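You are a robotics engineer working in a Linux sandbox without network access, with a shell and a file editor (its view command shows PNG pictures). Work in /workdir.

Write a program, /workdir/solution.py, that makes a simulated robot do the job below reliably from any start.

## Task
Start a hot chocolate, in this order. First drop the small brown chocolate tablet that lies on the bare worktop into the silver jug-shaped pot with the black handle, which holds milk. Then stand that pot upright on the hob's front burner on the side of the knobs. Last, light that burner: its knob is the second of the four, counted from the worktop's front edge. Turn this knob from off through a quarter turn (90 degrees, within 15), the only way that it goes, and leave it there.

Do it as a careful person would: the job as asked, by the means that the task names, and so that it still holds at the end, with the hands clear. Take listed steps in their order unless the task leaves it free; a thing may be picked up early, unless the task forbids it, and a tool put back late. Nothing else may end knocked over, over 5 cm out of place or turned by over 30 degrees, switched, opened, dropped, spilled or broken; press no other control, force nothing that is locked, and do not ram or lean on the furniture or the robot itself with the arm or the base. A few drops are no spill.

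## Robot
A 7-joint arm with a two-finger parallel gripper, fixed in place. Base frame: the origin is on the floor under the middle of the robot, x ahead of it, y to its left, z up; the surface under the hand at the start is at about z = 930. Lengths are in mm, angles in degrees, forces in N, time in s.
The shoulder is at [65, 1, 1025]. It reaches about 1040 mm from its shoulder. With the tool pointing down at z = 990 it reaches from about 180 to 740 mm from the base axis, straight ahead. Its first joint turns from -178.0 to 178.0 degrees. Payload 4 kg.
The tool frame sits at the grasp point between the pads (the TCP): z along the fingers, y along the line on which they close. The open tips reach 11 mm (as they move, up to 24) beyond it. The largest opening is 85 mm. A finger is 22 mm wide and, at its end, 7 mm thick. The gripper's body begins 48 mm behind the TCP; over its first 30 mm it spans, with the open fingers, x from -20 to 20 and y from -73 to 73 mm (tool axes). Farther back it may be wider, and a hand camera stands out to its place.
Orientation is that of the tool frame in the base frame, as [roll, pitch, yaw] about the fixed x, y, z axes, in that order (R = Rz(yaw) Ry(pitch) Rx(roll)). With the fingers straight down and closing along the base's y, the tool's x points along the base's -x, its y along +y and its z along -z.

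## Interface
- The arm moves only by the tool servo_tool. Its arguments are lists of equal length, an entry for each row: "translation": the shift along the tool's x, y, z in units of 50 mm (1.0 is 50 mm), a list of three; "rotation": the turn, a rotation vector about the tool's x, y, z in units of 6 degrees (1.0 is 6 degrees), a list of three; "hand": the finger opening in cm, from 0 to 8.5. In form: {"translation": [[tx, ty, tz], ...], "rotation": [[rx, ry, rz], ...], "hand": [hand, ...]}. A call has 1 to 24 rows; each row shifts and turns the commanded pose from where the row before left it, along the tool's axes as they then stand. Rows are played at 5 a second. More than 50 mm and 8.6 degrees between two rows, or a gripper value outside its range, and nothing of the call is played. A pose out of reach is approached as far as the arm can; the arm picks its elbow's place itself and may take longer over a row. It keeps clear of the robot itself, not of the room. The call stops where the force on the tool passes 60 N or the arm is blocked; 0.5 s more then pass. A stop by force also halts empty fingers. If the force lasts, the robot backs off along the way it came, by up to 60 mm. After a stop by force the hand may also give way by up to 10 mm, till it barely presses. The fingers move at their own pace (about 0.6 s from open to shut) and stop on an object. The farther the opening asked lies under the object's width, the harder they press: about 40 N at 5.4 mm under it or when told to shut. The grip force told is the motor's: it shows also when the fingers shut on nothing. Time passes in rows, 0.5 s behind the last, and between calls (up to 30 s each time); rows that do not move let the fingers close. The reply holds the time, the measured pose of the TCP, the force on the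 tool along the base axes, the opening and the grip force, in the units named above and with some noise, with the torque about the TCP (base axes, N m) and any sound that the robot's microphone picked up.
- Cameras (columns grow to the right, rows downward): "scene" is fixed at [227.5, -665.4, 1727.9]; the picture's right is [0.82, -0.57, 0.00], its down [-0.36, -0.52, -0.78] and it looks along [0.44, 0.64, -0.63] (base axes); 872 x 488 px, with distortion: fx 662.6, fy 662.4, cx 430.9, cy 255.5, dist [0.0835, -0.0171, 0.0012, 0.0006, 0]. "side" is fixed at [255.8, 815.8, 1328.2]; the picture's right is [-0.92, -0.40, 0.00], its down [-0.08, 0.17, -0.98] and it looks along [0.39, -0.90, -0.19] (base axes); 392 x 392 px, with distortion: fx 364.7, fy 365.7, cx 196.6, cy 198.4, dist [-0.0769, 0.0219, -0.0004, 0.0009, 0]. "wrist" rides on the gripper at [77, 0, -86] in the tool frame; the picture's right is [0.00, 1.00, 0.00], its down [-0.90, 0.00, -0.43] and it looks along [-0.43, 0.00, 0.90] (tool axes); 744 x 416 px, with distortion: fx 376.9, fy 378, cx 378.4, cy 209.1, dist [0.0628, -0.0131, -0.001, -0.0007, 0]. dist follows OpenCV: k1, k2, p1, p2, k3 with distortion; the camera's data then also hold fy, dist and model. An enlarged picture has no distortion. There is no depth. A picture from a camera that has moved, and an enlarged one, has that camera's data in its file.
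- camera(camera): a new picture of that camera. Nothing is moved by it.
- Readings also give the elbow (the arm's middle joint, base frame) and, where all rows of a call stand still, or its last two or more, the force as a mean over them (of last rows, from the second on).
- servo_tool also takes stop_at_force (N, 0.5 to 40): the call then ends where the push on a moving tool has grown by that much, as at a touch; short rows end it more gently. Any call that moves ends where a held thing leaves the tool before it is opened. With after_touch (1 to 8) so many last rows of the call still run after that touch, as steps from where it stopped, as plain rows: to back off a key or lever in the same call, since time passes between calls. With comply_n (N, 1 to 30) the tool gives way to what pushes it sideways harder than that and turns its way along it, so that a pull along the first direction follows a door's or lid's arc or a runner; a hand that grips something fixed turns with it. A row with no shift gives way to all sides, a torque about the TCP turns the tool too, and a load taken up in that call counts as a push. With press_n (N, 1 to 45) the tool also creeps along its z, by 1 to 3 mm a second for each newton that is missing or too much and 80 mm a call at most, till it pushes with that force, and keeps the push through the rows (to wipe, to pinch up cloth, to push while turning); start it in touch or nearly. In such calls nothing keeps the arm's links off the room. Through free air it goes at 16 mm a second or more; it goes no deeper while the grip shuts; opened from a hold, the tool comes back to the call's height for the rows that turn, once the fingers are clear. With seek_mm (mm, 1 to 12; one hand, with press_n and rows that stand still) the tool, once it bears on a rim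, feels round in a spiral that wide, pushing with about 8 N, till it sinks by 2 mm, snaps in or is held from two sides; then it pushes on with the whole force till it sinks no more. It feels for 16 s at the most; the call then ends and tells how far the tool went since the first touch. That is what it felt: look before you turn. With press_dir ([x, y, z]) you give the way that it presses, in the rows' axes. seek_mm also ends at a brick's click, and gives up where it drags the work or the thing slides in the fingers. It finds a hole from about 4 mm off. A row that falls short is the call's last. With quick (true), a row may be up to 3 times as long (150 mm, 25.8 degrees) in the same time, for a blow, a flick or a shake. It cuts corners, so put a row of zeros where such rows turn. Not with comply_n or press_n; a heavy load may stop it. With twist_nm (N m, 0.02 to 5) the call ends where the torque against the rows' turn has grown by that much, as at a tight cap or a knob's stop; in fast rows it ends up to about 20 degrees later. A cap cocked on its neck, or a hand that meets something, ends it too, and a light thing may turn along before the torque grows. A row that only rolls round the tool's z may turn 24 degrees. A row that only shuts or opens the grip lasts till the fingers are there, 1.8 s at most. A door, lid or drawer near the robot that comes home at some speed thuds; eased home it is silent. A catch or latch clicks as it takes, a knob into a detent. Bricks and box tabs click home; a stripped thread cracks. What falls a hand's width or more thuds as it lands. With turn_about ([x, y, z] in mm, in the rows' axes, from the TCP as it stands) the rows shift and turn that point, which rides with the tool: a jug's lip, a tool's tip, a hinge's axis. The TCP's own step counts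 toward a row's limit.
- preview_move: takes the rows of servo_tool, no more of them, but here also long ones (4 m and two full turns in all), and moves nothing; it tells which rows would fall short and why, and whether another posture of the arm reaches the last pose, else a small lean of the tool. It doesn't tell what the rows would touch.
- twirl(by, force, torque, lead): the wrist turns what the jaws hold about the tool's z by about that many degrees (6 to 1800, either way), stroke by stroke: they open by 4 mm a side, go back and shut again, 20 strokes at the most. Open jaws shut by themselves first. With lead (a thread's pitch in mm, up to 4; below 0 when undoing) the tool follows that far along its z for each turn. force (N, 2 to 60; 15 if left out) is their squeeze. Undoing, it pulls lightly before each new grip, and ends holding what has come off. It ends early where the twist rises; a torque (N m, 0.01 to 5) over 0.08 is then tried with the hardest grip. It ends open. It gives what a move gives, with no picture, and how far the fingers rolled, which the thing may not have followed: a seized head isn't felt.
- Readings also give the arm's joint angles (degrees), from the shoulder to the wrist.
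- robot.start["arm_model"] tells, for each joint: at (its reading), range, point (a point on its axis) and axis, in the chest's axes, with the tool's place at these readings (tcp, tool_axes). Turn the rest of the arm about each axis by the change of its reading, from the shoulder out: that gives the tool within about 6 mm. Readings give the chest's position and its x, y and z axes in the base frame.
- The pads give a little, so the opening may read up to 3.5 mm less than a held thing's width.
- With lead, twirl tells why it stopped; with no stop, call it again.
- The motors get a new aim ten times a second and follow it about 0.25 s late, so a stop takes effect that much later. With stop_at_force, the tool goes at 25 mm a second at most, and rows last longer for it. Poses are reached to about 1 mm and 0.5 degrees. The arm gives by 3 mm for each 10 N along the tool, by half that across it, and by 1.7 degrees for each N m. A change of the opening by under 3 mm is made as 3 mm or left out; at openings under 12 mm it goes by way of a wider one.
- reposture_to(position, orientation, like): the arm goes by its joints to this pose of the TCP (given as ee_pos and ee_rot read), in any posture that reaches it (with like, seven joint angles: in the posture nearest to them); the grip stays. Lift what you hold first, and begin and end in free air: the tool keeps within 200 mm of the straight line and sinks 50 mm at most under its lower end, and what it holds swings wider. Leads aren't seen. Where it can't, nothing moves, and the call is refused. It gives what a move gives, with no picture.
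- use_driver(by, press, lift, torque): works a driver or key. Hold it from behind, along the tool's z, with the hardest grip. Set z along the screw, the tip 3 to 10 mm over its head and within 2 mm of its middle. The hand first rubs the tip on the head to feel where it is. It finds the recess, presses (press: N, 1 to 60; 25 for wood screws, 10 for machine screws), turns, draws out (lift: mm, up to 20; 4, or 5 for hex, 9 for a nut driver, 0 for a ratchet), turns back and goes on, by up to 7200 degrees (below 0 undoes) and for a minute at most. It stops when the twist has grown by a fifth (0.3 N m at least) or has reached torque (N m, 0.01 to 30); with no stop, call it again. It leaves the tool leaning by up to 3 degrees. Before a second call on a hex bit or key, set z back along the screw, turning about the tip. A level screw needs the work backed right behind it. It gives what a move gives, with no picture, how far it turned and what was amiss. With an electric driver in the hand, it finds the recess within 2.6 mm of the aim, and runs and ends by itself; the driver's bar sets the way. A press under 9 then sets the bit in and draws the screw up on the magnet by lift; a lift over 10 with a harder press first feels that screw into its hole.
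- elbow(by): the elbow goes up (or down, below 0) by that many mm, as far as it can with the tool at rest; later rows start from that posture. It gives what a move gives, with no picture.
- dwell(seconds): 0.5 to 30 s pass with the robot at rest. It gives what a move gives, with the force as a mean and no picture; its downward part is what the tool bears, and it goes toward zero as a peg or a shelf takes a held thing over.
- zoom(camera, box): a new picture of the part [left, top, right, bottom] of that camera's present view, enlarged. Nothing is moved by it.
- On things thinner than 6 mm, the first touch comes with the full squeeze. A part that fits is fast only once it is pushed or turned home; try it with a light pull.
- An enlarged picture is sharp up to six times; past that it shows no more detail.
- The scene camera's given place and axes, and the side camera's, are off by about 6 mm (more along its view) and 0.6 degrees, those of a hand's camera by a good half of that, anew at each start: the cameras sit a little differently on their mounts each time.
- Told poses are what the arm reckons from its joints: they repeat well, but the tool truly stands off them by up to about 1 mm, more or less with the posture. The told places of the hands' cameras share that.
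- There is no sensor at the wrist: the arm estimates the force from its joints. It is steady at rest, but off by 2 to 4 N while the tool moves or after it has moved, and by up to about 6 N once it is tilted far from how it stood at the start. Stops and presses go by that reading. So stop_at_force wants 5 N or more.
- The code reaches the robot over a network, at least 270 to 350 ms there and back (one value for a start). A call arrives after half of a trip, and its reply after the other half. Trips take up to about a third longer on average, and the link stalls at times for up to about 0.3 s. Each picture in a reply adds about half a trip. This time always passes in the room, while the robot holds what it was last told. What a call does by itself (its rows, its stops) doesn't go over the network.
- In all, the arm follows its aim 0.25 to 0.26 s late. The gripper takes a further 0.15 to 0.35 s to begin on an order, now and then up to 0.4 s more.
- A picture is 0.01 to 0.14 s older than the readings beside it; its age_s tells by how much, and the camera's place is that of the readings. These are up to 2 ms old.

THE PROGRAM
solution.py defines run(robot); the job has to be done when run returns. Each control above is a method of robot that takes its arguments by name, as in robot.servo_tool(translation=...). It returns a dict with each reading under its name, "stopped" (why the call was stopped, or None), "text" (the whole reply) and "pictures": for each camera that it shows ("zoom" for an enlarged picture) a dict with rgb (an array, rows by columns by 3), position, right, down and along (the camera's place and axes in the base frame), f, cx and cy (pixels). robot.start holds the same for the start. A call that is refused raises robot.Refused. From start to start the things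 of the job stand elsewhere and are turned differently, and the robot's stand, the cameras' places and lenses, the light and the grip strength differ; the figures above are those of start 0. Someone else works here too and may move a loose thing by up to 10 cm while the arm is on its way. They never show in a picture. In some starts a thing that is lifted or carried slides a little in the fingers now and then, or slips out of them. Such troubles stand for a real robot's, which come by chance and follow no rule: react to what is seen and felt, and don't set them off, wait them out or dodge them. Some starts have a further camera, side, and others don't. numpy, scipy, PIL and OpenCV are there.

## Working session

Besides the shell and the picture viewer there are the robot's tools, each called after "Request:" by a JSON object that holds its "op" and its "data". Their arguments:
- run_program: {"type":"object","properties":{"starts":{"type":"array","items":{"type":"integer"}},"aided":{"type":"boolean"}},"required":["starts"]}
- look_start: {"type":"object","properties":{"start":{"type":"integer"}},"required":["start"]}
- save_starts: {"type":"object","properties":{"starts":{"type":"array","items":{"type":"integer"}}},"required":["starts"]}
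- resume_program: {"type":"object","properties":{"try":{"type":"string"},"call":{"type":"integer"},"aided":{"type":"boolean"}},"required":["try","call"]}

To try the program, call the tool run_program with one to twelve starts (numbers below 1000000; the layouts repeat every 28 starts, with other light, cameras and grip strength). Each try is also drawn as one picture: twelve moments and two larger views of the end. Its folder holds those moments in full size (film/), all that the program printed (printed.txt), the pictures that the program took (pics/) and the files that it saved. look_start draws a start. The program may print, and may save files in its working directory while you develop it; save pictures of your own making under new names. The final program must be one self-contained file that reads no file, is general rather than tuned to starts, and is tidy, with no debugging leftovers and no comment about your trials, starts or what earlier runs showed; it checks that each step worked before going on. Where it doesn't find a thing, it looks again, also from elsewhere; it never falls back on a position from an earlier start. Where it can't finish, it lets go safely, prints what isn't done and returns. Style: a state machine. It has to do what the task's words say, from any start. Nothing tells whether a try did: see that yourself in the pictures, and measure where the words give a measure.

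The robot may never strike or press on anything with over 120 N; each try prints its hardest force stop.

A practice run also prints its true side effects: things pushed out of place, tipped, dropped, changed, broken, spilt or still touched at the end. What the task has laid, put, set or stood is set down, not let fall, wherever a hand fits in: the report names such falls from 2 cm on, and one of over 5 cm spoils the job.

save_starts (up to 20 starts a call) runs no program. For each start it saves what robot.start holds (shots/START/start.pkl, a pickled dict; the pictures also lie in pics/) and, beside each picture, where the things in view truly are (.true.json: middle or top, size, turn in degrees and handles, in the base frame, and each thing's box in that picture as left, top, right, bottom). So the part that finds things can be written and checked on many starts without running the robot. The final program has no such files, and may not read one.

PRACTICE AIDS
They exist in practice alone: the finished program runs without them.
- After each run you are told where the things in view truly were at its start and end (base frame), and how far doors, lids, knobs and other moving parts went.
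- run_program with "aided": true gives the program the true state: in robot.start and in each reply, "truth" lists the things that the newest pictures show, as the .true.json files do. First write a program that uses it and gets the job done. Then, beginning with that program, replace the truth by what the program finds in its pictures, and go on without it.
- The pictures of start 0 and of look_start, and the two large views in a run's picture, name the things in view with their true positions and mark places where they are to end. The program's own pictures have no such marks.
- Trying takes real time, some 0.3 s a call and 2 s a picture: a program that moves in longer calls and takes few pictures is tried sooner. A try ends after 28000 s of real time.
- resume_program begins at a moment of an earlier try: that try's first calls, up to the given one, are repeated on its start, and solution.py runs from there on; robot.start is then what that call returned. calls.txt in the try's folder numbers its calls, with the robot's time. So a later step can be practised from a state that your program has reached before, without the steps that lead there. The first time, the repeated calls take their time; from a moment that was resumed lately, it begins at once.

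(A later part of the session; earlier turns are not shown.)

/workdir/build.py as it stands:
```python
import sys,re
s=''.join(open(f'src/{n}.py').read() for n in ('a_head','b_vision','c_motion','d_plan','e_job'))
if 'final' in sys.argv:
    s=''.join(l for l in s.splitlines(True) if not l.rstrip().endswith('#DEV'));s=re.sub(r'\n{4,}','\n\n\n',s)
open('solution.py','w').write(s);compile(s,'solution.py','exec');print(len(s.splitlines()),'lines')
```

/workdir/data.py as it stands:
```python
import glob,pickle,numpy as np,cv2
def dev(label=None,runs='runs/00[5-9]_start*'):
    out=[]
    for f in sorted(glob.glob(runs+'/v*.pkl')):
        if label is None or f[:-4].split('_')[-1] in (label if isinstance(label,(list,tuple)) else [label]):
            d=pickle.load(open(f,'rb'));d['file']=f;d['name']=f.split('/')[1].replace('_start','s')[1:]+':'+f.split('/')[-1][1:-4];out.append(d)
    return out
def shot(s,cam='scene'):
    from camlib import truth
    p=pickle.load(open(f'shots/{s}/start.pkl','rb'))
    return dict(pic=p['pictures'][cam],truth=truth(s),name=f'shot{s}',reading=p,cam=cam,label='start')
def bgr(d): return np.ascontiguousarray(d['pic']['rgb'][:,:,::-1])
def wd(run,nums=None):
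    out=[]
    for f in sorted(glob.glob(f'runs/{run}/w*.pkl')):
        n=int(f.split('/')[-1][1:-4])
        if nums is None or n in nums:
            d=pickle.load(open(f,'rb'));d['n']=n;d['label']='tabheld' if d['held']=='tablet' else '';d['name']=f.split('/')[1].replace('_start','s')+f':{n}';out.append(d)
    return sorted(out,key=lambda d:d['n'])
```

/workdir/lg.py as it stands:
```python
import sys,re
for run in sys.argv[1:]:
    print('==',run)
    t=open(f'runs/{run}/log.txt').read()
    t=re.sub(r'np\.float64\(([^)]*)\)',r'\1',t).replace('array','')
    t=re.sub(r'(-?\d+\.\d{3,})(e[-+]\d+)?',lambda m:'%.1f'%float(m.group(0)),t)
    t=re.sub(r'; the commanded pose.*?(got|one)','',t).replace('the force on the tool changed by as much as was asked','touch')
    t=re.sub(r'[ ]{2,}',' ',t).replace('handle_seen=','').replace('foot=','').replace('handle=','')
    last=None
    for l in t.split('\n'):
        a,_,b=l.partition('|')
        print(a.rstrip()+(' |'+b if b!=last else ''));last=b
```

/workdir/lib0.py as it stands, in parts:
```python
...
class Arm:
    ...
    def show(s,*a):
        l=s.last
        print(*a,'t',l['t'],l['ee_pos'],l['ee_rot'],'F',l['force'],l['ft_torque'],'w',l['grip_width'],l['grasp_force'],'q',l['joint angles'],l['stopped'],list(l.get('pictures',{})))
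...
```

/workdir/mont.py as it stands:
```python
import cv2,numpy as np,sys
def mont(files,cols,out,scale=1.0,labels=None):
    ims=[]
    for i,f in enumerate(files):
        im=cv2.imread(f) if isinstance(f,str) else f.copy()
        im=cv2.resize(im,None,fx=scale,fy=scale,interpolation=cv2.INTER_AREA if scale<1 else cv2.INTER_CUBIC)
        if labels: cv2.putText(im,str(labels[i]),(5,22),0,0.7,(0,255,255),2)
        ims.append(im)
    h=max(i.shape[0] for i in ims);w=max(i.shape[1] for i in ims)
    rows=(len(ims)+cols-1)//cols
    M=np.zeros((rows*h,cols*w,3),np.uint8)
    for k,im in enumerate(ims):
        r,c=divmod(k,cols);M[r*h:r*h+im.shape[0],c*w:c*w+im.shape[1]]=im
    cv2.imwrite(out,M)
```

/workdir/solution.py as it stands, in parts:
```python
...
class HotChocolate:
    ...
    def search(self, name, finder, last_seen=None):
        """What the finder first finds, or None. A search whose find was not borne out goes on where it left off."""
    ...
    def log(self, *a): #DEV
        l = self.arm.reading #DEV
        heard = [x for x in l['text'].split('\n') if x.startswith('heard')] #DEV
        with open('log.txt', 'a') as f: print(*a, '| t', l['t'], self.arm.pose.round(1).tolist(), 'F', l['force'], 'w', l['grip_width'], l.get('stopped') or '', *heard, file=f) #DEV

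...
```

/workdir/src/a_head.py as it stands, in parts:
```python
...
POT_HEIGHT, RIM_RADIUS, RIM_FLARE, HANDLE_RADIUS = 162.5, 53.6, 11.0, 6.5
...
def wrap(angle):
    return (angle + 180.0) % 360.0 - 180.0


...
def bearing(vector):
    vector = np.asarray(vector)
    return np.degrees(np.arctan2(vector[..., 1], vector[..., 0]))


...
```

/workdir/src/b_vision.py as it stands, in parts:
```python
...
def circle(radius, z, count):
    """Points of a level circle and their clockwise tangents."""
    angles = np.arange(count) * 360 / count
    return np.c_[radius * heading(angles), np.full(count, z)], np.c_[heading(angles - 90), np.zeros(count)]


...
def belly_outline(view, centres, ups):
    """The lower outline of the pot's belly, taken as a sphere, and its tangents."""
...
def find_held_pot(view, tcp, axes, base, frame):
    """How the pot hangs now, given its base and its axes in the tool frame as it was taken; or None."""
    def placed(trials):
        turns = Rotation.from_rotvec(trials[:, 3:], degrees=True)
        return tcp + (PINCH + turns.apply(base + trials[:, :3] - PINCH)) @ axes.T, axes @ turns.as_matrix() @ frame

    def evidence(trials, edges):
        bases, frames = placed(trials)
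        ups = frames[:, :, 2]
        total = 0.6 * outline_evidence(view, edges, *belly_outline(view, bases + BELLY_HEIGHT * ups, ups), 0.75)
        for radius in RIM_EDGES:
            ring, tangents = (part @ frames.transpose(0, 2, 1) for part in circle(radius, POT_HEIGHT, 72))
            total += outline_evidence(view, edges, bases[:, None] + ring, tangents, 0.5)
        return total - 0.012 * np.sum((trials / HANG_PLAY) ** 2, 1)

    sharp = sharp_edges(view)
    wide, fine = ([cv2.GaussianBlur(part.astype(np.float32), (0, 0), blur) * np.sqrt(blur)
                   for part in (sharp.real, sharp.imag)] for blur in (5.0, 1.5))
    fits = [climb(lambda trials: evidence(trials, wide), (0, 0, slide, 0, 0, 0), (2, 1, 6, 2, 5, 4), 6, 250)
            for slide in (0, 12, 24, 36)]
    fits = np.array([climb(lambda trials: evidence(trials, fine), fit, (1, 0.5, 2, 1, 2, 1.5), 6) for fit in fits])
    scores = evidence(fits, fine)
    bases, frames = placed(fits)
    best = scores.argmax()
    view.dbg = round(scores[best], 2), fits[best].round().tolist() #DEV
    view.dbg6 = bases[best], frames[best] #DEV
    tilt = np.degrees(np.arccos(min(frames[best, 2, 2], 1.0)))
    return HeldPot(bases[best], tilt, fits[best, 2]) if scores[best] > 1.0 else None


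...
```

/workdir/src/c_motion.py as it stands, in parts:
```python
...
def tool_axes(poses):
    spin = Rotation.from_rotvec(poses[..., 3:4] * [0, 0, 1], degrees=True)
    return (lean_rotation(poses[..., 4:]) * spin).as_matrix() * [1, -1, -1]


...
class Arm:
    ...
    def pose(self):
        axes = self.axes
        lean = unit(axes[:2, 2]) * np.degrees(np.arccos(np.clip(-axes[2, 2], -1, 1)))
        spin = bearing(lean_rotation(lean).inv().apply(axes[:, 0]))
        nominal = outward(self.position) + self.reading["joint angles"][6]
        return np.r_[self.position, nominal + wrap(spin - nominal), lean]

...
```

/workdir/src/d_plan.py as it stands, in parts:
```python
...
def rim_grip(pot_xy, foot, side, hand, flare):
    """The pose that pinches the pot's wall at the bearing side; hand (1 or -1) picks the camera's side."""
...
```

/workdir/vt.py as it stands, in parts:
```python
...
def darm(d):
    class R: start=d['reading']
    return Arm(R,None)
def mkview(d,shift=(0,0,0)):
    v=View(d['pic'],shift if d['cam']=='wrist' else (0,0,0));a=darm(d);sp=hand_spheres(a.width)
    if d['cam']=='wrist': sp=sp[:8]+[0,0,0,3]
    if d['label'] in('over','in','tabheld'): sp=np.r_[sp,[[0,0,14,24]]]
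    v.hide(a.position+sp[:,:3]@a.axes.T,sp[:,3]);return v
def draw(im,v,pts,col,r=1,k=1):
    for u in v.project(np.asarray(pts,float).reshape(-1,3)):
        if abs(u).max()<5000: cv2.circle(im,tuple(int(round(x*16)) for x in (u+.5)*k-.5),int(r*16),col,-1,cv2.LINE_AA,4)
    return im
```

```bash
cd /workdir && cp solution.py good_011.py && cat > hl.py <<'E'
import sys,re,glob
for run in sys.argv[1:]:
    t=open(f'runs/{run}/log.txt').read()
    t=re.sub(r'np\.float64\(([^)]*)\)',r'\1',t)
    out=[]
    for l in t.split('\n'):
        if l.startswith('  hang'):
            m=re.search(r'\((\d\.\d+), (\[.*?\])\) (-?\d+) \|',l);p=eval(m.group(2))
            tl=re.search(r'tilt=([\d.]+)',l)
            out.append(f"{m.group(1)}:s{p[2]:.0f}/t{float(tl.group(1)) if tl else -1:.0f}/g{m.group(3)}"+('' if tl else '!NONE'))
        elif l.startswith('> ') and (out or 'carry_pot' in l) and l.split()[1] in('carry_pot','recover','stand_pot','locate_pot'): out.append('\n    '*(l.split()[1]=='carry_pot')+l.split()[1])
    print(run,*out)
E
python hl.py $(ls runs | grep ^011)
```

```text
011_start15 
    carry_pot 1.16:s-5/t3/g0 1.33:s-4/t1/g-3 1.29:s-4/t1/g-3 1.06:s-4/t0/g-3 1.23:s-5/t1/g-4 1.16:s-4/t1/g-3 1.35:s-5/t1/g-4 1.29:s-4/t2/g-3 1.22:s-4/t1/g-3 stand_pot
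011_start25 
    carry_pot 1.33:s-4/t1/g-3 1.35:s-3/t1/g-2 1.49:s-6/t1/g-5 1.4:s-5/t2/g-4 1.42:s-5/t1/g-4 1.41:s-6/t1/g-5 1.44:s-6/t1/g-5 1.34:s-6/t1/g-5 stand_pot
011_start40 
    carry_pot 0.94:s5/t-1/g32!NONE recover locate_pot 
    carry_pot 1.42:s27/t3/g31 recover locate_pot 
    carry_pot 1.41:s1/t0/g1 1.52:s1/t2/g1 1.35:s-5/t1/g-4 1.3:s-3/t0/g-3 1.37:s1/t1/g2 1.55:s3/t2/g3 1.58:s5/t1/g5 stand_pot
011_start41 
    carry_pot 1.23:s-3/t2/g0 1.31:s-5/t1/g-4 1.47:s-5/t1/g-4 1.43:s0/t1/g1 1.88:s-5/t1/g-4 1.93:s-3/t2/g-2 2.0:s-4/t1/g-3 stand_pot
011_start42 
    carry_pot 0.79:s-3/t-1/g32!NONE recover locate_pot 
    carry_pot 0.88:s2/t-1/g32!NONE recover locate_pot 
    carry_pot 0.87:s3/t-1/g32!NONE recover locate_pot 
    carry_pot 0.88:s3/t-1/g32!NONE 1.03:s2/t2/g5 1.07:s2/t3/g6 1.08:s-5/t1/g-4 1.08:s-4/t1/g-3 1.37:s-4/t1/g-2 1.32:s2/t3/g6 stand_pot
011_start43 
    carry_pot 1.45:s-3/t1/g-1 1.56:s-4/t1/g-4 1.53:s-3/t2/g-2 1.29:s-3/t1/g-2 1.37:s-2/t1/g-2 1.34:s-3/t1/g-3 1.43:s-3/t1/g-3 1.46:s-3/t1/g-3 1.32:s-4/t1/g-3 stand_pot
011_start44 
    carry_pot 0.97:s-2/t-1/g32!NONE recover locate_pot 
    carry_pot 1.02:s-2/t2/g1 1.06:s-3/t1/g-2 1.04:s6/t3/g11 1.08:s-4/t2/g-3 1.11:s-4/t2/g-3 1.15:s-5/t1/g-4 1.26:s-3/t2/g-2 1.28:s-4/t1/g-3 1.16:s-3/t1/g-2 stand_pot
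011_start45 
    carry_pot 1.3:s3/t1/g3 1.22:s4/t3/g4 1.17:s1/t2/g1 1.15:s3/t3/g3 1.32:s1/t2/g2 1.65:s-3/t1/g-2 1.82:s-4/t1/g-2 1.76:s-2/t1/g-1 stand_pot
011_start46 
    carry_pot 1.32:s-4/t1/g-2 1.38:s-5/t1/g-4 1.33:s-5/t1/g-3 1.25:s-5/t0/g-4 1.63:s-5/t1/g-4 1.86:s-4/t1/g-3 1.93:s-4/t0/g-3 stand_pot
011_start47 
    carry_pot 1.29:s-0/t2/g4 1.37:s-2/t1/g-1 1.36:s-3/t0/g-3 1.33:s-3/t2/g-1 1.28:s-3/t1/g-2 1.45:s-2/t0/g-2 1.46:s-2/t2/g-2 1.38:s-3/t1/g-2 stand_pot
011_start48 
    carry_pot 1.77:s-4/t2/g0 1.92:s-4/t0/g-4 1.85:s-5/t0/g-4 1.59:s-3/t2/g0 1.61:s2/t3/g2 1.56:s-5/t1/g-3 1.67:s-5/t0/g-4 1.58:s-5/t1/g-4 stand_pot
011_start49 
    carry_pot 1.2:s-1/t2/g0 recover locate_pot 
    carry_pot 1.27:s3/t3/g3 1.26:s3/t4/g3 1.26:s-4/t2/g-3 1.31:s-7/t1/g-5 1.39:s0/t2/g1 1.87:s-1/t1/g0 1.9:s-0/t1/g1 1.85:s6/t1/g7 stand_pot
```

```bash
cd /workdir && cat > hp4.py <<'E'
import vt,sys,re,glob
from vt import *
def held_set(pattern='runs/011_*'):
    D=[]
    for run in sorted(glob.glob(pattern)):
        for d in wd(run.split('/')[1]):
            if d['held']=='pot' and d['cam']=='wrist': D.append(d)
    return D
def nom(d):
    v=mkview(d,d['shift']);a=darm(d)
    hand=1 if abs(wrap(a.pose[3]-90-bearing(-a.pose[4:])))<90 else -1
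    g=rim_grip(np.array([500.,0]),0.,180,hand,RIM_FLARE)[0];A=tool_axes(g)
    return v,a,(np.array([500.,0,0])-g[:3])@A,A.T
def overlay(d,v):
    im=bgr(d);o,f=v.dbg6
    for r,c in zip(vt.RIM_EDGES,((0,0,255),(0,255,0))): draw(im,v,o+circle(r,POT_HEIGHT,72)[0]@f.T,c,1.2)
    draw(im,v,belly_outline(v,(o+vt.BELLY_HEIGHT*f[:,2])[None],f[None,:,2])[0],(255,0,0),1.5);return im
if __name__=='__main__':
    ims=[];lab=[]
    for d in held_set():
        if not any(k in d['name'] for k in ('s40','s42','s44','s49')): continue
        v,a,b,f=nom(d);h=find_held_pot(v,a.position,a.axes,b,f)
        if v.dbg[0]<1.0 or v.dbg[1][2]>12: ims.append(overlay(d,v));lab.append(d['name']+' %.2f s%d'%(v.dbg[0],v.dbg[1][2]))
    print(lab);mont(ims[:8],2,'v/show.png',1.0,lab[:8])
E
python hp4.py; python lg.py 011_start49 | sed -n '/> carry_pot/,$p' | cut -c1-220 | head -30
```

```text
['011s40:11 0.97 s3', '011s40:16 1.42 s26', '011s42:11 0.80 s-2', '011s42:15 0.88 s4', '011s42:19 0.87 s4', '011s42:23 0.87 s1', '011s44:12 0.97 s-2']
> carry_pot | t 80.5 [493.3, -179.7, 1072.8, -112.4, 10.5, -4.3] F [1.5, 1.3, 1.5] w 4.8 
 hang HeldPot(base=([ 543.0, -202.2, 975.7]), tilt=1.6, slide=-0.6) (1.2, [-1.0, 0.0, -1.0, 1.0, 1.0, 3.0]) 0 | t 82.6 [494.8, -180.5, 1116.2, -112.9, 11.1, -4.8] F [-0.2, 1.6, -4.0] w 4.4 
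> recover | t 85.3 [494.2, -179.5, 1163.6, -112.9, 13.2, -5.5] F [0.4, 1.9, -1.2] w 0.0 stopped in row 5: the held thing left the tool
> locate_pot | t 92.5 [480.2, -173.9, 1223.6, -112.9, 13.1, -5.4] F [0.2, 0.3, 2.7] w 28.0 
 pot Pot(xy=([ 525.6, -183.7]), 930.0, 1.5, True)
 rim Pot(xy=([ 538.4, -192.2]), 930.0, -1.5, True) [1.19] (-1.5, 10.5, 1.6) | t 95.5 [525.5, -183.7, 1186.9, -96.7, 0.2, -0.3] F [1.2, 2.6, 0.3] w 28.0 
> check_pot
> take_pot
 rim Pot(xy=([ 541.8, -192.2 ]), 930.0, 20.8, False) [1.05] (0.0, 1.5, 0.8) | t 98.4 [479.2, -167.7, 1147.4, -111.6, 10.2, -3.5] F [-0.2, 1.9, 0.6] w 40.0 
> carry_pot | t 105.5 [496.2, -174.6, 1071.8, -112.0, 10.1, -4.5] F [-1.1, 1.4, 1.8] w 4.0 
 hang HeldPot(base=([ 550.3, -194.0, 973.9]), tilt=3.1, slide=2.6) (1.27, [-2.0, -1.0, 3.0, 1.0, -1.0, 4.0]) 3 | t 107.5 [496.5, -174.8, 1116.3, -112.0, 11.4, -4.7] F [0.4, -0.3, -6.8] w 3.2 
 hang HeldPot(base=([ 551.7, -193.7, 1025.1]), tilt=4.3, slide=2.5) (1.26, [-2.0, -1.0, 3.0, 1.0, -1.0, 4.0]) 3 | t 110.4 [495.3, -173.2, 1166.2, -111.9, 13.1, -5.0] F [0.2, 1.0, -3.6] w 3.2 
 hang HeldPot(base=([ 567.5, -128.4, 1027.8]), tilt=2.1, slide=-3.9) (1.26, [2.0, 4.0, -4.0, -1.0, 0.0, 2.0]) -3 | t 113.5 [519.8, -112.4, 1165.4, -104.9, 13.9, -3.8] F [0.7, 2.7, -3.9] w 3.2 
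 hang HeldPot(base=([ 588.3, -64.1, 1028.8]), tilt=0.7, slide=-7.2) (1.31, [4.0, 4.0, -7.0, -3.0, -0.0, 1.0]) -5 | t 116.6 [545.6, -53.5, 1165.1, -99.1, 13.6, -2.1] F [0.4, 1.9, -2.9] w 3.2 
 hang HeldPot(base=([ 619.9, 3.6, 1023.3]), tilt=1.8, slide=0.5) (1.39, [2.0, 3.0, 0.0, -2.0, 0.0, 3.0]) 1 | t 119.7 [569.7, 8.0, 1165.5, -92.0, 14.2, -0.5] F [0.4, 0.8, -4.9] w 2.8 
 hang HeldPot(base=([ 642.8, 68.6, 1023.5]), tilt=0.5, slide=-1.2) (1.87, [2.0, 3.0, -1.0, -3.0, 0.0, 4.0]) 0 | t 123.0 [595.7, 68.7, 1165.1, -85.5, 13.9, 1.1] F [0.1, 0.1, -3.6] w 2.8 
 hang HeldPot(base=([ 671.3, 133.7, 1023.3]), tilt=1.2, slide=-0.1) (1.9, [-1.0, 4.0, -0.0, -2.0, 1.0, 8.0]) 1 | t 126.1 [622.6, 128.6, 1165.3, -78.8, 13.5, 2.7] F [0.1, 1.0, -4.0] w 2.8 
 hang HeldPot(base=([ 698.3, 202.5, 1017.0]), tilt=1.4, slide=6.1) (1.85, [3.0, 4.0, 6.0, -2.0, -0.0, 2.0]) 7 | t 129.1 [650.4, 189.4, 1165.3, -72.0, 13.4, 4.5] F [-1.3, 0.5, -2.9] w 2.8 
> stand_pot
 touch | t 133.6 [648.9, 188.7, 1134.0, -72.0, 13.5, 4.5] F [0.0, 2.9, -1.7] w 2.8 stopped in row 13: touch
 touch | t 135.4 [649.3, 188.9, 1134.0, -72.0, 13.3, 4.4] F [-0.6, 1.0, -0.5] w 2.8 stopped in row 5: touch
 rim Pot(xy=([701.1, 206.0]), 980.0, 57.9, False) [1.16] | t 141.8 [635.4, 184.2, 1192.2, -72.1, 13.5, 4.5] F [-1.1, 1.1, -0.3] w 30.8 
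> check_pot
> turn_knob
 knob (([758.5, 13.9]), -1.2) [760.9 14.1] (0.6, 0.8) | t 146.7 [750.7, 14.6, 1026.6, -0.1, 8.7, -0.0] F [0.0, 3.0, -0.2] w 36.0 
 gripped | t 154.1 [756.7, 14.8, 977.4, -0.3, 9.1, 0.3] F [-1.1, 4.4, 1.3] w 9.2 
 turned | t 159.3 [757.6, 14.1, 976.7, 88.6, 8.5, 1.0] F [5.6, 3.9, 0.4] w 10.8 
> turn_knob | t 164.2 [749.0, 12.8, 1027.8, 88.8, 8.8, 0.1] F [0.1, 1.9, 1.1] w 39.2 
 knob (([761.5, 13.3]), 89.0) [760.9 14.1] (0.6, 0.8)
 |
```

View /workdir/v/show.png

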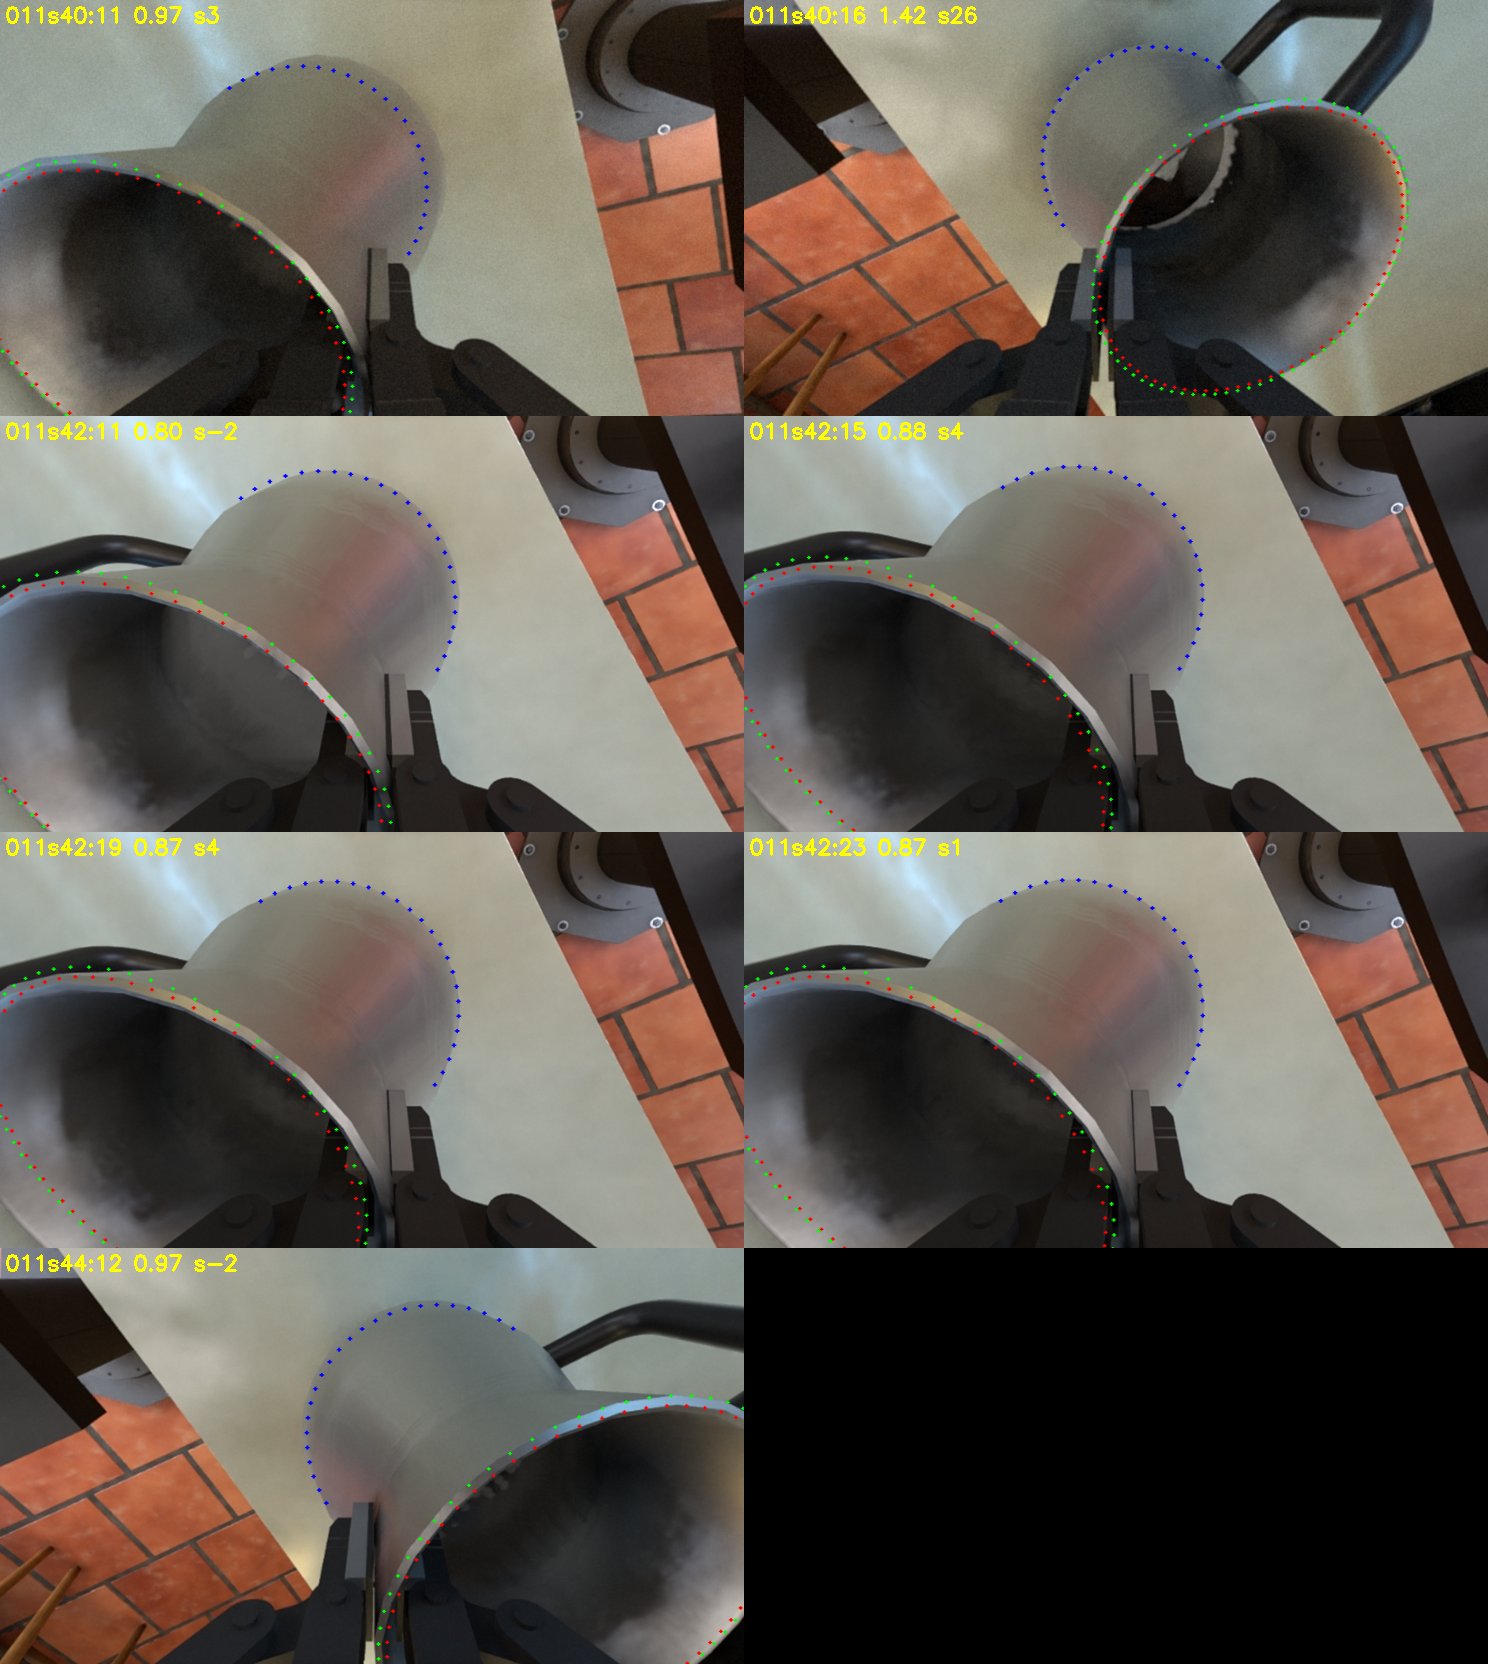

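```bash
cd /workdir && sed -i 's/if scores\[best\] > 1.0 else None/if scores[best] > 0.6 else None/' src/b_vision.py && cat > hp5.py <<'E'
from hp4 import *
import vt
R=[]
for d in held_set():
    v,a,b,f=nom(d);h=find_held_pot(v,a.position,a.axes,b,f);R.append((v.dbg[0],v.dbg[1][2],h.tilt if h else -1))
R=np.array(R);print(len(R),'score min',R[:,0].min(),'slides',np.sort(R[:,1])[[0,-4,-3,-2,-1]],'tilt',np.sort(R[:,2])[[0,-3,-2,-1]])
# pictures without a held pot, as negatives
N=[]
for run in ('011_start41','011_start49','011_start42'):
    for d in wd(run):
        if d['held'] is None and d['cam']=='wrist':
            v,a,b,f=nom(d);h=find_held_pot(v,a.position,a.axes,b,f);N.append((float(v.dbg[0]),v.dbg[1][2]))
print(sorted(N)[::-1])
E
python hp5.py; python build.py final; awk 'length>120{print FILENAME": "FNR": "length}' solution.py; grep -n "DEV\|dbg\|DEBUG\|open(\|pickle" solution.py
python - <<'E'
import ast,re
src=open('/workdir/solution.py').read();t=ast.parse(src)
names=set()
for n in ast.walk(t):
    if isinstance(n,(ast.FunctionDef,ast.ClassDef)): names.add(n.name)
    elif isinstance(n,ast.Name) and isinstance(n.ctx,ast.Store): names.add(n.id)
    elif isinstance(n,ast.Attribute) and isinstance(n.ctx,ast.Store): names.add(n.attr)
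    elif isinstance(n,ast.alias): names.add(n.asname or n.name)
print('used once:',[n for n in names if len(re.findall(r'\b'+n+r'\b',src))<2])
E
```

```text
102 score min 0.8 slides [-7.  4.  5.  5. 26.] tilt [0.1 4.4 4.6 5. ]
[(2.17, 56.0), (2.13, 56.0), (2.11, 65.0), (1.81, 70.0), (1.75, 69.0), (1.74, 68.0), (1.71, 70.0), (1.69, 71.0), (1.13, 34.0), (1.05, 13.0), (1.05, 10.0), (0.95, 25.0), (0.86, -5.0), (0.81, 14.0), (0.74, -13.0), (0.68, 14.0), (0.63, 12.0), (0.62, 10.0), (0.62, 9.0), (0.62, 6.0), (0.61, -4.0), (0.6, 28.0), (0.58, 9.0), (0.53, 10.0), (0.52, 19.0), (0.52, 13.0), (0.52, 8.0), (0.5, 21.0), (0.44, 5.0), (0.43, 13.0), (0.39, 48.0), (0.37, 18.0), (0.36, 49.0), (0.36, 38.0), (0.34, 4.0), (0.15, 42.0), (0.13, -0.0)]
1338 lines
used once: []
```

```bash
cd /workdir && sleep 100; sed -n '/^# -* the job/,$p' solution.py
```

```text
# ---------------------------------------------------------------- the job

STEPS = ("dropping the tablet into the pot", "standing the pot on the burner", "lighting the burner")
MAX_VISITS = 10
MAX_TROUBLES = 10
TABLET_STANDOFF, RIM_STANDOFF, KNOB_STANDOFF = 50.0, 75.0, 50.0
EMPTY_WIDTH = 1.0
SAFE_SLIDE, MOST_RISE, MAX_REGRASPS = 18.0, 32.0, 3


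class HotChocolate:
    """The state machine. Each state is a method that returns the next state, or None at the end."""

    def __init__(self, robot):
        self.robot = robot
        self.room = Room()
        self.arm = Arm(robot, self.room)
        self.mount_error = np.zeros(3)
        self.searches = {}
        self.visits = Counter()
        self.steps_done = 0
        self.pot = None
        self.tablet = None
        self.held = None
        self.tablet_left = None
        self.heard_landing = False
        self.pot_grasp = self.stations = None
        self.extra_height = self.handle_on_burner = 0.0

    def run(self):
        state, troubles = self.unfold, 0
        while state is not None and troubles <= MAX_TROUBLES and self.visits[state] < MAX_VISITS:
            self.visits[state] += 1
            try:
                state = state()
            except (Trouble, self.robot.Refused) as trouble:
                print(f"{state.__name__}: {trouble}")
                troubles += 1
                state = self.recover
        self.finish()

    # ------------------------------------------------ looking

    def look(self, camera="wrist"):
        """A new picture, with the hand and a held tablet left out of it."""
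        picture = self.robot.camera(camera=camera)["pictures"][camera]
        spheres = hand_spheres(self.arm.width)
        if camera == "wrist":
            view, spheres = View(picture, self.mount_error), spheres[:8] + [0, 0, 0, 3]
        else:
            view = View(picture)
        if self.held == "tablet":
            spheres = np.vstack([spheres, (0, 0, 16, 24)])
        view.hide(self.arm.position + spheres[:, :3] @ self.arm.axes.T, spheres[:, 3])
        return view

    def views_around(self, last_seen):
        """Views from one lookout after another: the scene camera, above the last known place, far and wide."""
        yield self.look("scene")
        for swing in () if last_seen is None else (-70, 70):
            with suppress(NoWay):
                self.arm.travel(viewing_pose(self.room, last_seen, 170, outward(last_seen) + swing, self.arm.width, 60))
                yield self.look()
        for pose in survey_poses(0 if self.room.hob is None else self.room.hob.yaw - 15):
            with suppress(NoWay):
                self.arm.travel(pose)
                yield self.look()
        yield self.look("scene")

    def search(self, name, finder, last_seen=None):
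        """What the finder first finds, or None. A search whose find was not borne out goes on where it left off."""
        for view in self.searches.setdefault(name, self.views_around(last_seen)):
            found = finder(view)
            if found is not None:
                return found
        del self.searches[name]
        return None

    def sight_pot(self, view):
        """Bring the pot up to date from a close view. Returns how far it was off, or None if it is not seen."""
        before = self.pot
        pot = self.room.pot = find_pot(view, before.foot, map_around(before.xy, 130))
        if pot is None:
            return None
        offset = np.linalg.norm(pot.xy - before.xy)
        if not pot.handle_seen and (before.handle_seen or pot.foot == GRATE_Z):
            pot.handle, pot.handle_seen = before.handle, before.handle_seen and offset < 8
        self.pot = pot
        self.searches.pop("pot", None)
        return offset

    def inspect_pot(self):
        """Look at the pot from close by until its rim and its handle are seen. Returns whether they were."""
        spins = list(outward(self.pot.xy) + np.array([-125, -75, -25, 25, 75, 125]))
        while spins:
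            spin = min(spins, key=lambda spin: abs(abs(wrap(spin - self.pot.handle)) - 70)
                       + 0.2 * abs(spin - self.arm.pose[3]))
            spins.remove(spin)
            with suppress(NoWay):
                self.arm.travel(viewing_pose(self.room, self.pot.mouth, 95, spin, self.arm.width, 15))
                if self.sight_pot(self.look()) is None:
                    return False
                if self.pot.handle_seen or self.pot.foot == GRATE_Z:
                    return True
        return False

    def sight_held_pot(self):
        """See how the pot hangs, and have it carried higher by as much as it has sagged. None if it is not seen."""
        arm, grasp = self.arm, self.pot_grasp
        if arm.width < EMPTY_WIDTH:
            raise Trouble("the pot is no longer in the fingers")
        frame = tool_axes(grasp).T
        base = frame @ (np.append(self.pot.xy, self.pot.foot) - grasp[:3])
        held = find_held_pot(self.look(), arm.position, arm.axes, base, frame)
        sag = MOST_RISE if held is None else self.pot.foot + arm.position[2] - grasp[2] - held.lowest
        self.extra_height = np.clip(sag, self.extra_height, MOST_RISE)
        return held

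    def tablet_shows_in_pot(self):
        """Look straight into the pot, from two sides if need be."""
        ahead = outward(self.pot.xy)
        present = np.clip(self.arm.pose[3], ahead - 110, ahead + 110)
        for spin in (present, present + np.copysign(70, ahead - present)):
            self.arm.travel(viewing_pose(self.room, self.pot.mouth, 90, spin, self.arm.width, 20, aside=25))
            view = self.look()
            if self.sight_pot(view) is None:
                raise Trouble("the pot is not where it was")
            if tablet_in_pot(view, self.pot):
                return True
        return False

    # ------------------------------------------------ states: taking stock

    def unfold(self):
        self.arm.asked_opening = FULL_OPEN
        self.arm.unfold()
        return self.locate_hob

    def locate_hob(self):
        """Find the hob, then measure it from two opposite sides, which also shows the hand camera's error."""
        self.room.hob = None
        hob = self.room.hob = self.search("hob", find_hob)
        if hob is None:
            raise Trouble("the hob cannot be seen")
        target = hob.to_base(HOB_PIVOT + [0, 0, KNOB_TOP_Z])
        views = []
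        for swing in (90, -90):
            self.arm.travel(viewing_pose(self.room, target, 185, outward(target) + swing, FULL_OPEN))
            views.append(self.look())
        measured = measure_hob(*views)
        if measured is None:
            return self.locate_hob
        self.room.hob, self.mount_error = measured
        return self.locate_pot

    def locate_pot(self):
        hob = self.room.hob
        places = [(WORKTOP_Z, worktop_map(hob))]
        if self.steps_done >= 1:
            places.append((GRATE_Z, map_around(hob.xy, 130)))

        def finder(view):
            return next(filter(None, (find_pot(view, foot, allowed) for foot, allowed in places)), None)

        self.room.pot = None
        pot = self.search("pot", finder, None if self.pot is None else self.pot.mouth)
        if pot is None:
            raise Trouble("the pot cannot be seen standing anywhere")
        if pot.foot == GRATE_Z:
            pot.handle = self.handle_on_burner
        self.pot = pot
        if self.held == "tablet":
            return self.reach_over_pot
        if not self.inspect_pot():
            return self.locate_pot
        if self.steps_done >= 1:
            return self.check_pot
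        return self.check_tablet if self.tablet_left == "in the pot" else self.locate_tablet

    # ------------------------------------------------ states: the tablet

    def locate_tablet(self):
        """Search the worktop. A tablet that has left the hand and lies nowhere on it may be in the pot."""
        allowed = worktop_map(self.room.hob) & ~map_around(self.pot.xy, 65)
        last_seen = None if self.tablet is None else self.tablet.centre
        tablet = self.search("tablet", lambda view: find_tablet(view, allowed), last_seen)
        if tablet is not None:
            self.tablet = tablet
            return self.take_tablet
        if self.tablet_left == "in the pot" or (self.tablet_left and self.tablet_shows_in_pot()):
            self.steps_done = 1
            return self.take_pot
        raise Trouble("the tablet cannot be seen")

    def take_tablet(self):
        """Look again from just above the tablet, and take it once it lies where it was expected."""
        arm = self.arm
        planned, width = tablet_grasp(self.room, self.tablet, arm.pose[3])
        arm.asked_opening = width + 26
        arm.travel(backed_off(planned, TABLET_STANDOFF))
        seen = find_tablet(self.look(), worktop_map(self.room.hob) & map_around(self.tablet.centre, 130))
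        if seen is None:
            return self.locate_tablet
        self.tablet = seen
        self.searches.pop("tablet", None)
        grasp, seen_width = tablet_grasp(self.room, seen, planned[3])
        if effort(grasp, planned) > 12 or seen_width != width:
            return self.take_tablet
        stopped = arm.follow([backed_off(grasp, 30), grasp], step=12, stop_at_force=12)
        if stopped and np.linalg.norm(arm.position - grasp[:3]) > 5:
            raise Trouble("the fingers met something on their way to the tablet")
        if abs(arm.grip(0) - width) > 5:
            raise Trouble("the fingers did not close on the tablet")
        self.held = "tablet"
        arm.move([grasp + [0, 0, 25, 0, 0, 0]], step=15)
        self.rise()
        return self.reach_over_pot

    def reach_over_pot(self):
        self.arm.travel(viewing_pose(self.room, self.pot.mouth, 70, self.arm.pose[3], self.arm.width, 60))
        offset = self.sight_pot(self.look())
        if offset is None:
            return self.locate_pot
        return self.reach_over_pot if offset > 12 else self.drop_tablet

    def drop_tablet(self):
        arm = self.arm
        above = arm.pose
        inside = make_poses(self.pot.mouth - [0, 0, 10], above[3], above[4:] / 2)[0]
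        arm.move([backed_off(inside, 45), inside], step=15, stop_at_force=12)
        if arm.width < 12:
            raise Trouble("the tablet is no longer in the fingers")
        arm.grip(arm.width + 10)
        self.held, self.tablet_left = None, "in the pot"
        self.heard_landing = "thud" in arm.reading["text"]
        arm.move([backed_off(inside, 70)], step=25)
        return self.check_tablet

    def check_tablet(self):
        """The tablet is in if it shows in the pot or was heard to land there."""
        if not (self.tablet_shows_in_pot() or self.heard_landing):
            return self.locate_tablet
        self.steps_done = 1
        return self.take_pot

    # ------------------------------------------------ states: the pot

    def take_pot(self):
        """Pinch the pot's wall just under the rim, after a last look from above that place."""
        arm = self.arm
        if not (self.pot.handle_seen or self.inspect_pot()):
            return self.locate_pot
        grasp, turn = pot_plan(self.room, self.pot, arm.pose[3])
        arm.asked_opening = RIM_OPENING
        arm.travel(backed_off(grasp, RIM_STANDOFF))
        planned_xy = self.pot.xy
        offset = self.sight_pot(self.look())
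        if offset is None or offset > 10:
            return self.locate_pot
        grasp[:2] += self.pot.xy - planned_xy
        if arm.follow([backed_off(grasp, 50), grasp], step=15, stop_at_force=12):
            raise Trouble("the fingers met something on their way to the rim")
        if not EMPTY_WIDTH < arm.grip(0) < 14:
            raise Trouble("the fingers did not close on the pot's wall")
        self.held, self.pot_grasp, self.extra_height = "pot", grasp, 0.0
        self.stations = carry_stations(grasp, self.pot, self.room.hob.xy, turn)
        self.handle_on_burner = self.pot.handle + turn
        return self.carry_pot

    def carry_pot(self):
        """Go from station to station with a look at the pot at each. One that slides out early is taken anew."""
        arm, burner = self.arm, self.room.hob.xy
        for count, station in enumerate(self.stations):
            arm.move(self.way_to(station), step=18, turn=5)
            held = self.sight_held_pot()
            early = count < len(self.stations) / 2 and self.visits[self.carry_pot] <= MAX_REGRASPS
            if early and (held is None or held.slide > SAFE_SLIDE):
                raise Trouble("the pot does not hang safely in the fingers")
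        if held is not None and held.tilt > 6:
            arm.move(self.way_to(station + np.r_[(burner - held.base[:2]) / 2, 0, 0, 0, 0]), step=10)
        return self.stand_pot

    def way_to(self, station):
        """Waypoints for the held pot to a station, at its extra height, which is gained before moving on."""
        goal, here = station + [0, 0, self.extra_height, 0, 0, 0], self.arm.pose
        if np.linalg.norm(goal[:2] - here[:2]) < 5:
            return [goal]
        return [np.r_[here[:2], goal[2], here[3:]], goal]

    def stand_pot(self):
        self.set_down(self.stations[-1, 2] - CARRY_GAP)
        self.room.pot = self.pot = Pot(self.room.hob.xy, GRATE_Z, self.handle_on_burner)
        self.let_go()
        return self.locate_pot if self.sight_pot(self.look()) is None else self.check_pot

    def check_pot(self):
        on_burner = self.pot.foot == GRATE_Z and np.linalg.norm(self.pot.xy - self.room.hob.xy) < 12
        self.steps_done = 2 if on_burner else 1
        return self.turn_knob if on_burner else self.take_pot

    # ------------------------------------------------ states: the knob

    def turn_knob(self):
        """Read the knob's mark from just above it, and turn it on to the quarter turn if it is not there."""
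        arm, hob = self.arm, self.room.hob
        xy = hob.to_base((*TARGET_KNOB, 0))[:2]
        arm.asked_opening = KNOB_OPENING
        if np.linalg.norm(arm.position[:2] - xy) > 30:
            arm.travel(backed_off(knob_turn(self.room, xy, 0, QUARTER_TURN)[0], KNOB_STANDOFF))
        found = find_knob(self.look(), xy)
        if found is None:
            self.rise()
            raise Trouble("the knob cannot be made out")
        angle = wrap(found[1] - hob.yaw)
        if abs(angle - QUARTER_TURN) < 6:
            self.steps_done = 3
            return None
        poses = knob_turn(self.room, (xy + found[0]) / 2, angle, QUARTER_TURN)
        arm.move([backed_off(poses[0], KNOB_STANDOFF)])
        stopped = arm.follow([backed_off(poses[0], 30), poses[0]], step=12, stop_at_force=10)
        if stopped and np.linalg.norm(arm.position - poses[0, :3]) > 4:
            raise Trouble("the fingers met something on their way to the knob")
        if not 4 < arm.grip(0) < 16:
            raise Trouble("the fingers did not close on the knob's blade")
        arm.move(poses[1:], turn=5)
        self.let_go()
        return self.turn_knob

    # ------------------------------------------------ letting go, and getting out of trouble

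    def set_down(self, height):
        """Lower what is held till it is borne, as two touches in one place confirm; the tool is due at that height."""
        arm = self.arm
        lowest = np.r_[arm.position[:2], height - 12, arm.pose[3:]]
        touched = np.inf
        while touched - arm.position[2] > 3 and arm.width > EMPTY_WIDTH:
            touched = arm.position[2]
            if not arm.follow([lowest], step=4, stop_at_force=9):
                raise Trouble("nothing bears what is held")
        arm.follow([arm.pose - [0, 0, 1.5, 0, 0, 0]])

    def let_go(self):
        """Open the fingers and draw them back along their own length."""
        arm = self.arm
        arm.grip(min(max(arm.asked_opening, arm.width + 28), FULL_OPEN))
        held, self.held = self.held, None
        clear = backed_off(arm.pose, 62 if held == "pot" else KNOB_STANDOFF)
        arm.move([clear], step=15)

    def rise(self):
        """Go up to the nearest clear pose that is higher than the pot."""
        clear = self.room.overhead(self.arm.pose, self.arm.width)
        self.arm.travel(next(iter(clear[clear[:, 2] > self.pot.mouth[2] + 40]), HOME))

    def put_back(self):
        """Set down whatever is still in the fingers; the pot goes back to where it was taken."""
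        arm = self.arm
        arm.rest()
        if self.held == "pot" and arm.width > EMPTY_WIDTH:
            if np.linalg.norm(arm.position[:2] - self.pot_grasp[:2]) > 10:
                arm.follow(self.way_to(self.stations[1]), step=18, turn=5)
            self.set_down(self.pot_grasp[2])
        elif self.held == "tablet" and arm.width > 12:
            self.set_down(WORKTOP_Z + 12)
        self.let_go()

    def recover(self):
        """Get the hand free and take up the job again at the first step that is not done."""
        self.arm.rest()
        if self.held == "tablet" and self.arm.width > 12:
            self.arm.follow([backed_off(self.arm.pose, 20)], step=15)
            return self.locate_pot
        if self.held == "tablet":
            self.tablet_left = "on the way"
        if self.held or self.room.clearance(self.arm.pose, self.arm.width)[0] < 15:
            self.put_back()
        if self.visits[self.locate_hob] == 0:
            return self.unfold
        if self.visits[self.locate_pot] == 0:
            return self.locate_hob
        if self.steps_done == 2:
            return self.turn_knob
        return self.locate_pot

    def finish(self):
        """Leave the hand empty and clear of everything, and tell what is not done."""
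        try:
            if self.held or self.arm.asked_opening == 0:
                self.put_back()
            self.arm.travel(HOME)
        except (Trouble, self.robot.Refused) as trouble:
            print(f"finish: {trouble}")
            if self.arm.asked_opening == 0:
                self.arm.grip(min(self.arm.width + 28, FULL_OPEN))
        print("Not done: " + "; ".join(STEPS[self.steps_done:]) if self.steps_done < len(STEPS) else "Done.")


def run(robot):
    HotChocolate(robot).run()
```

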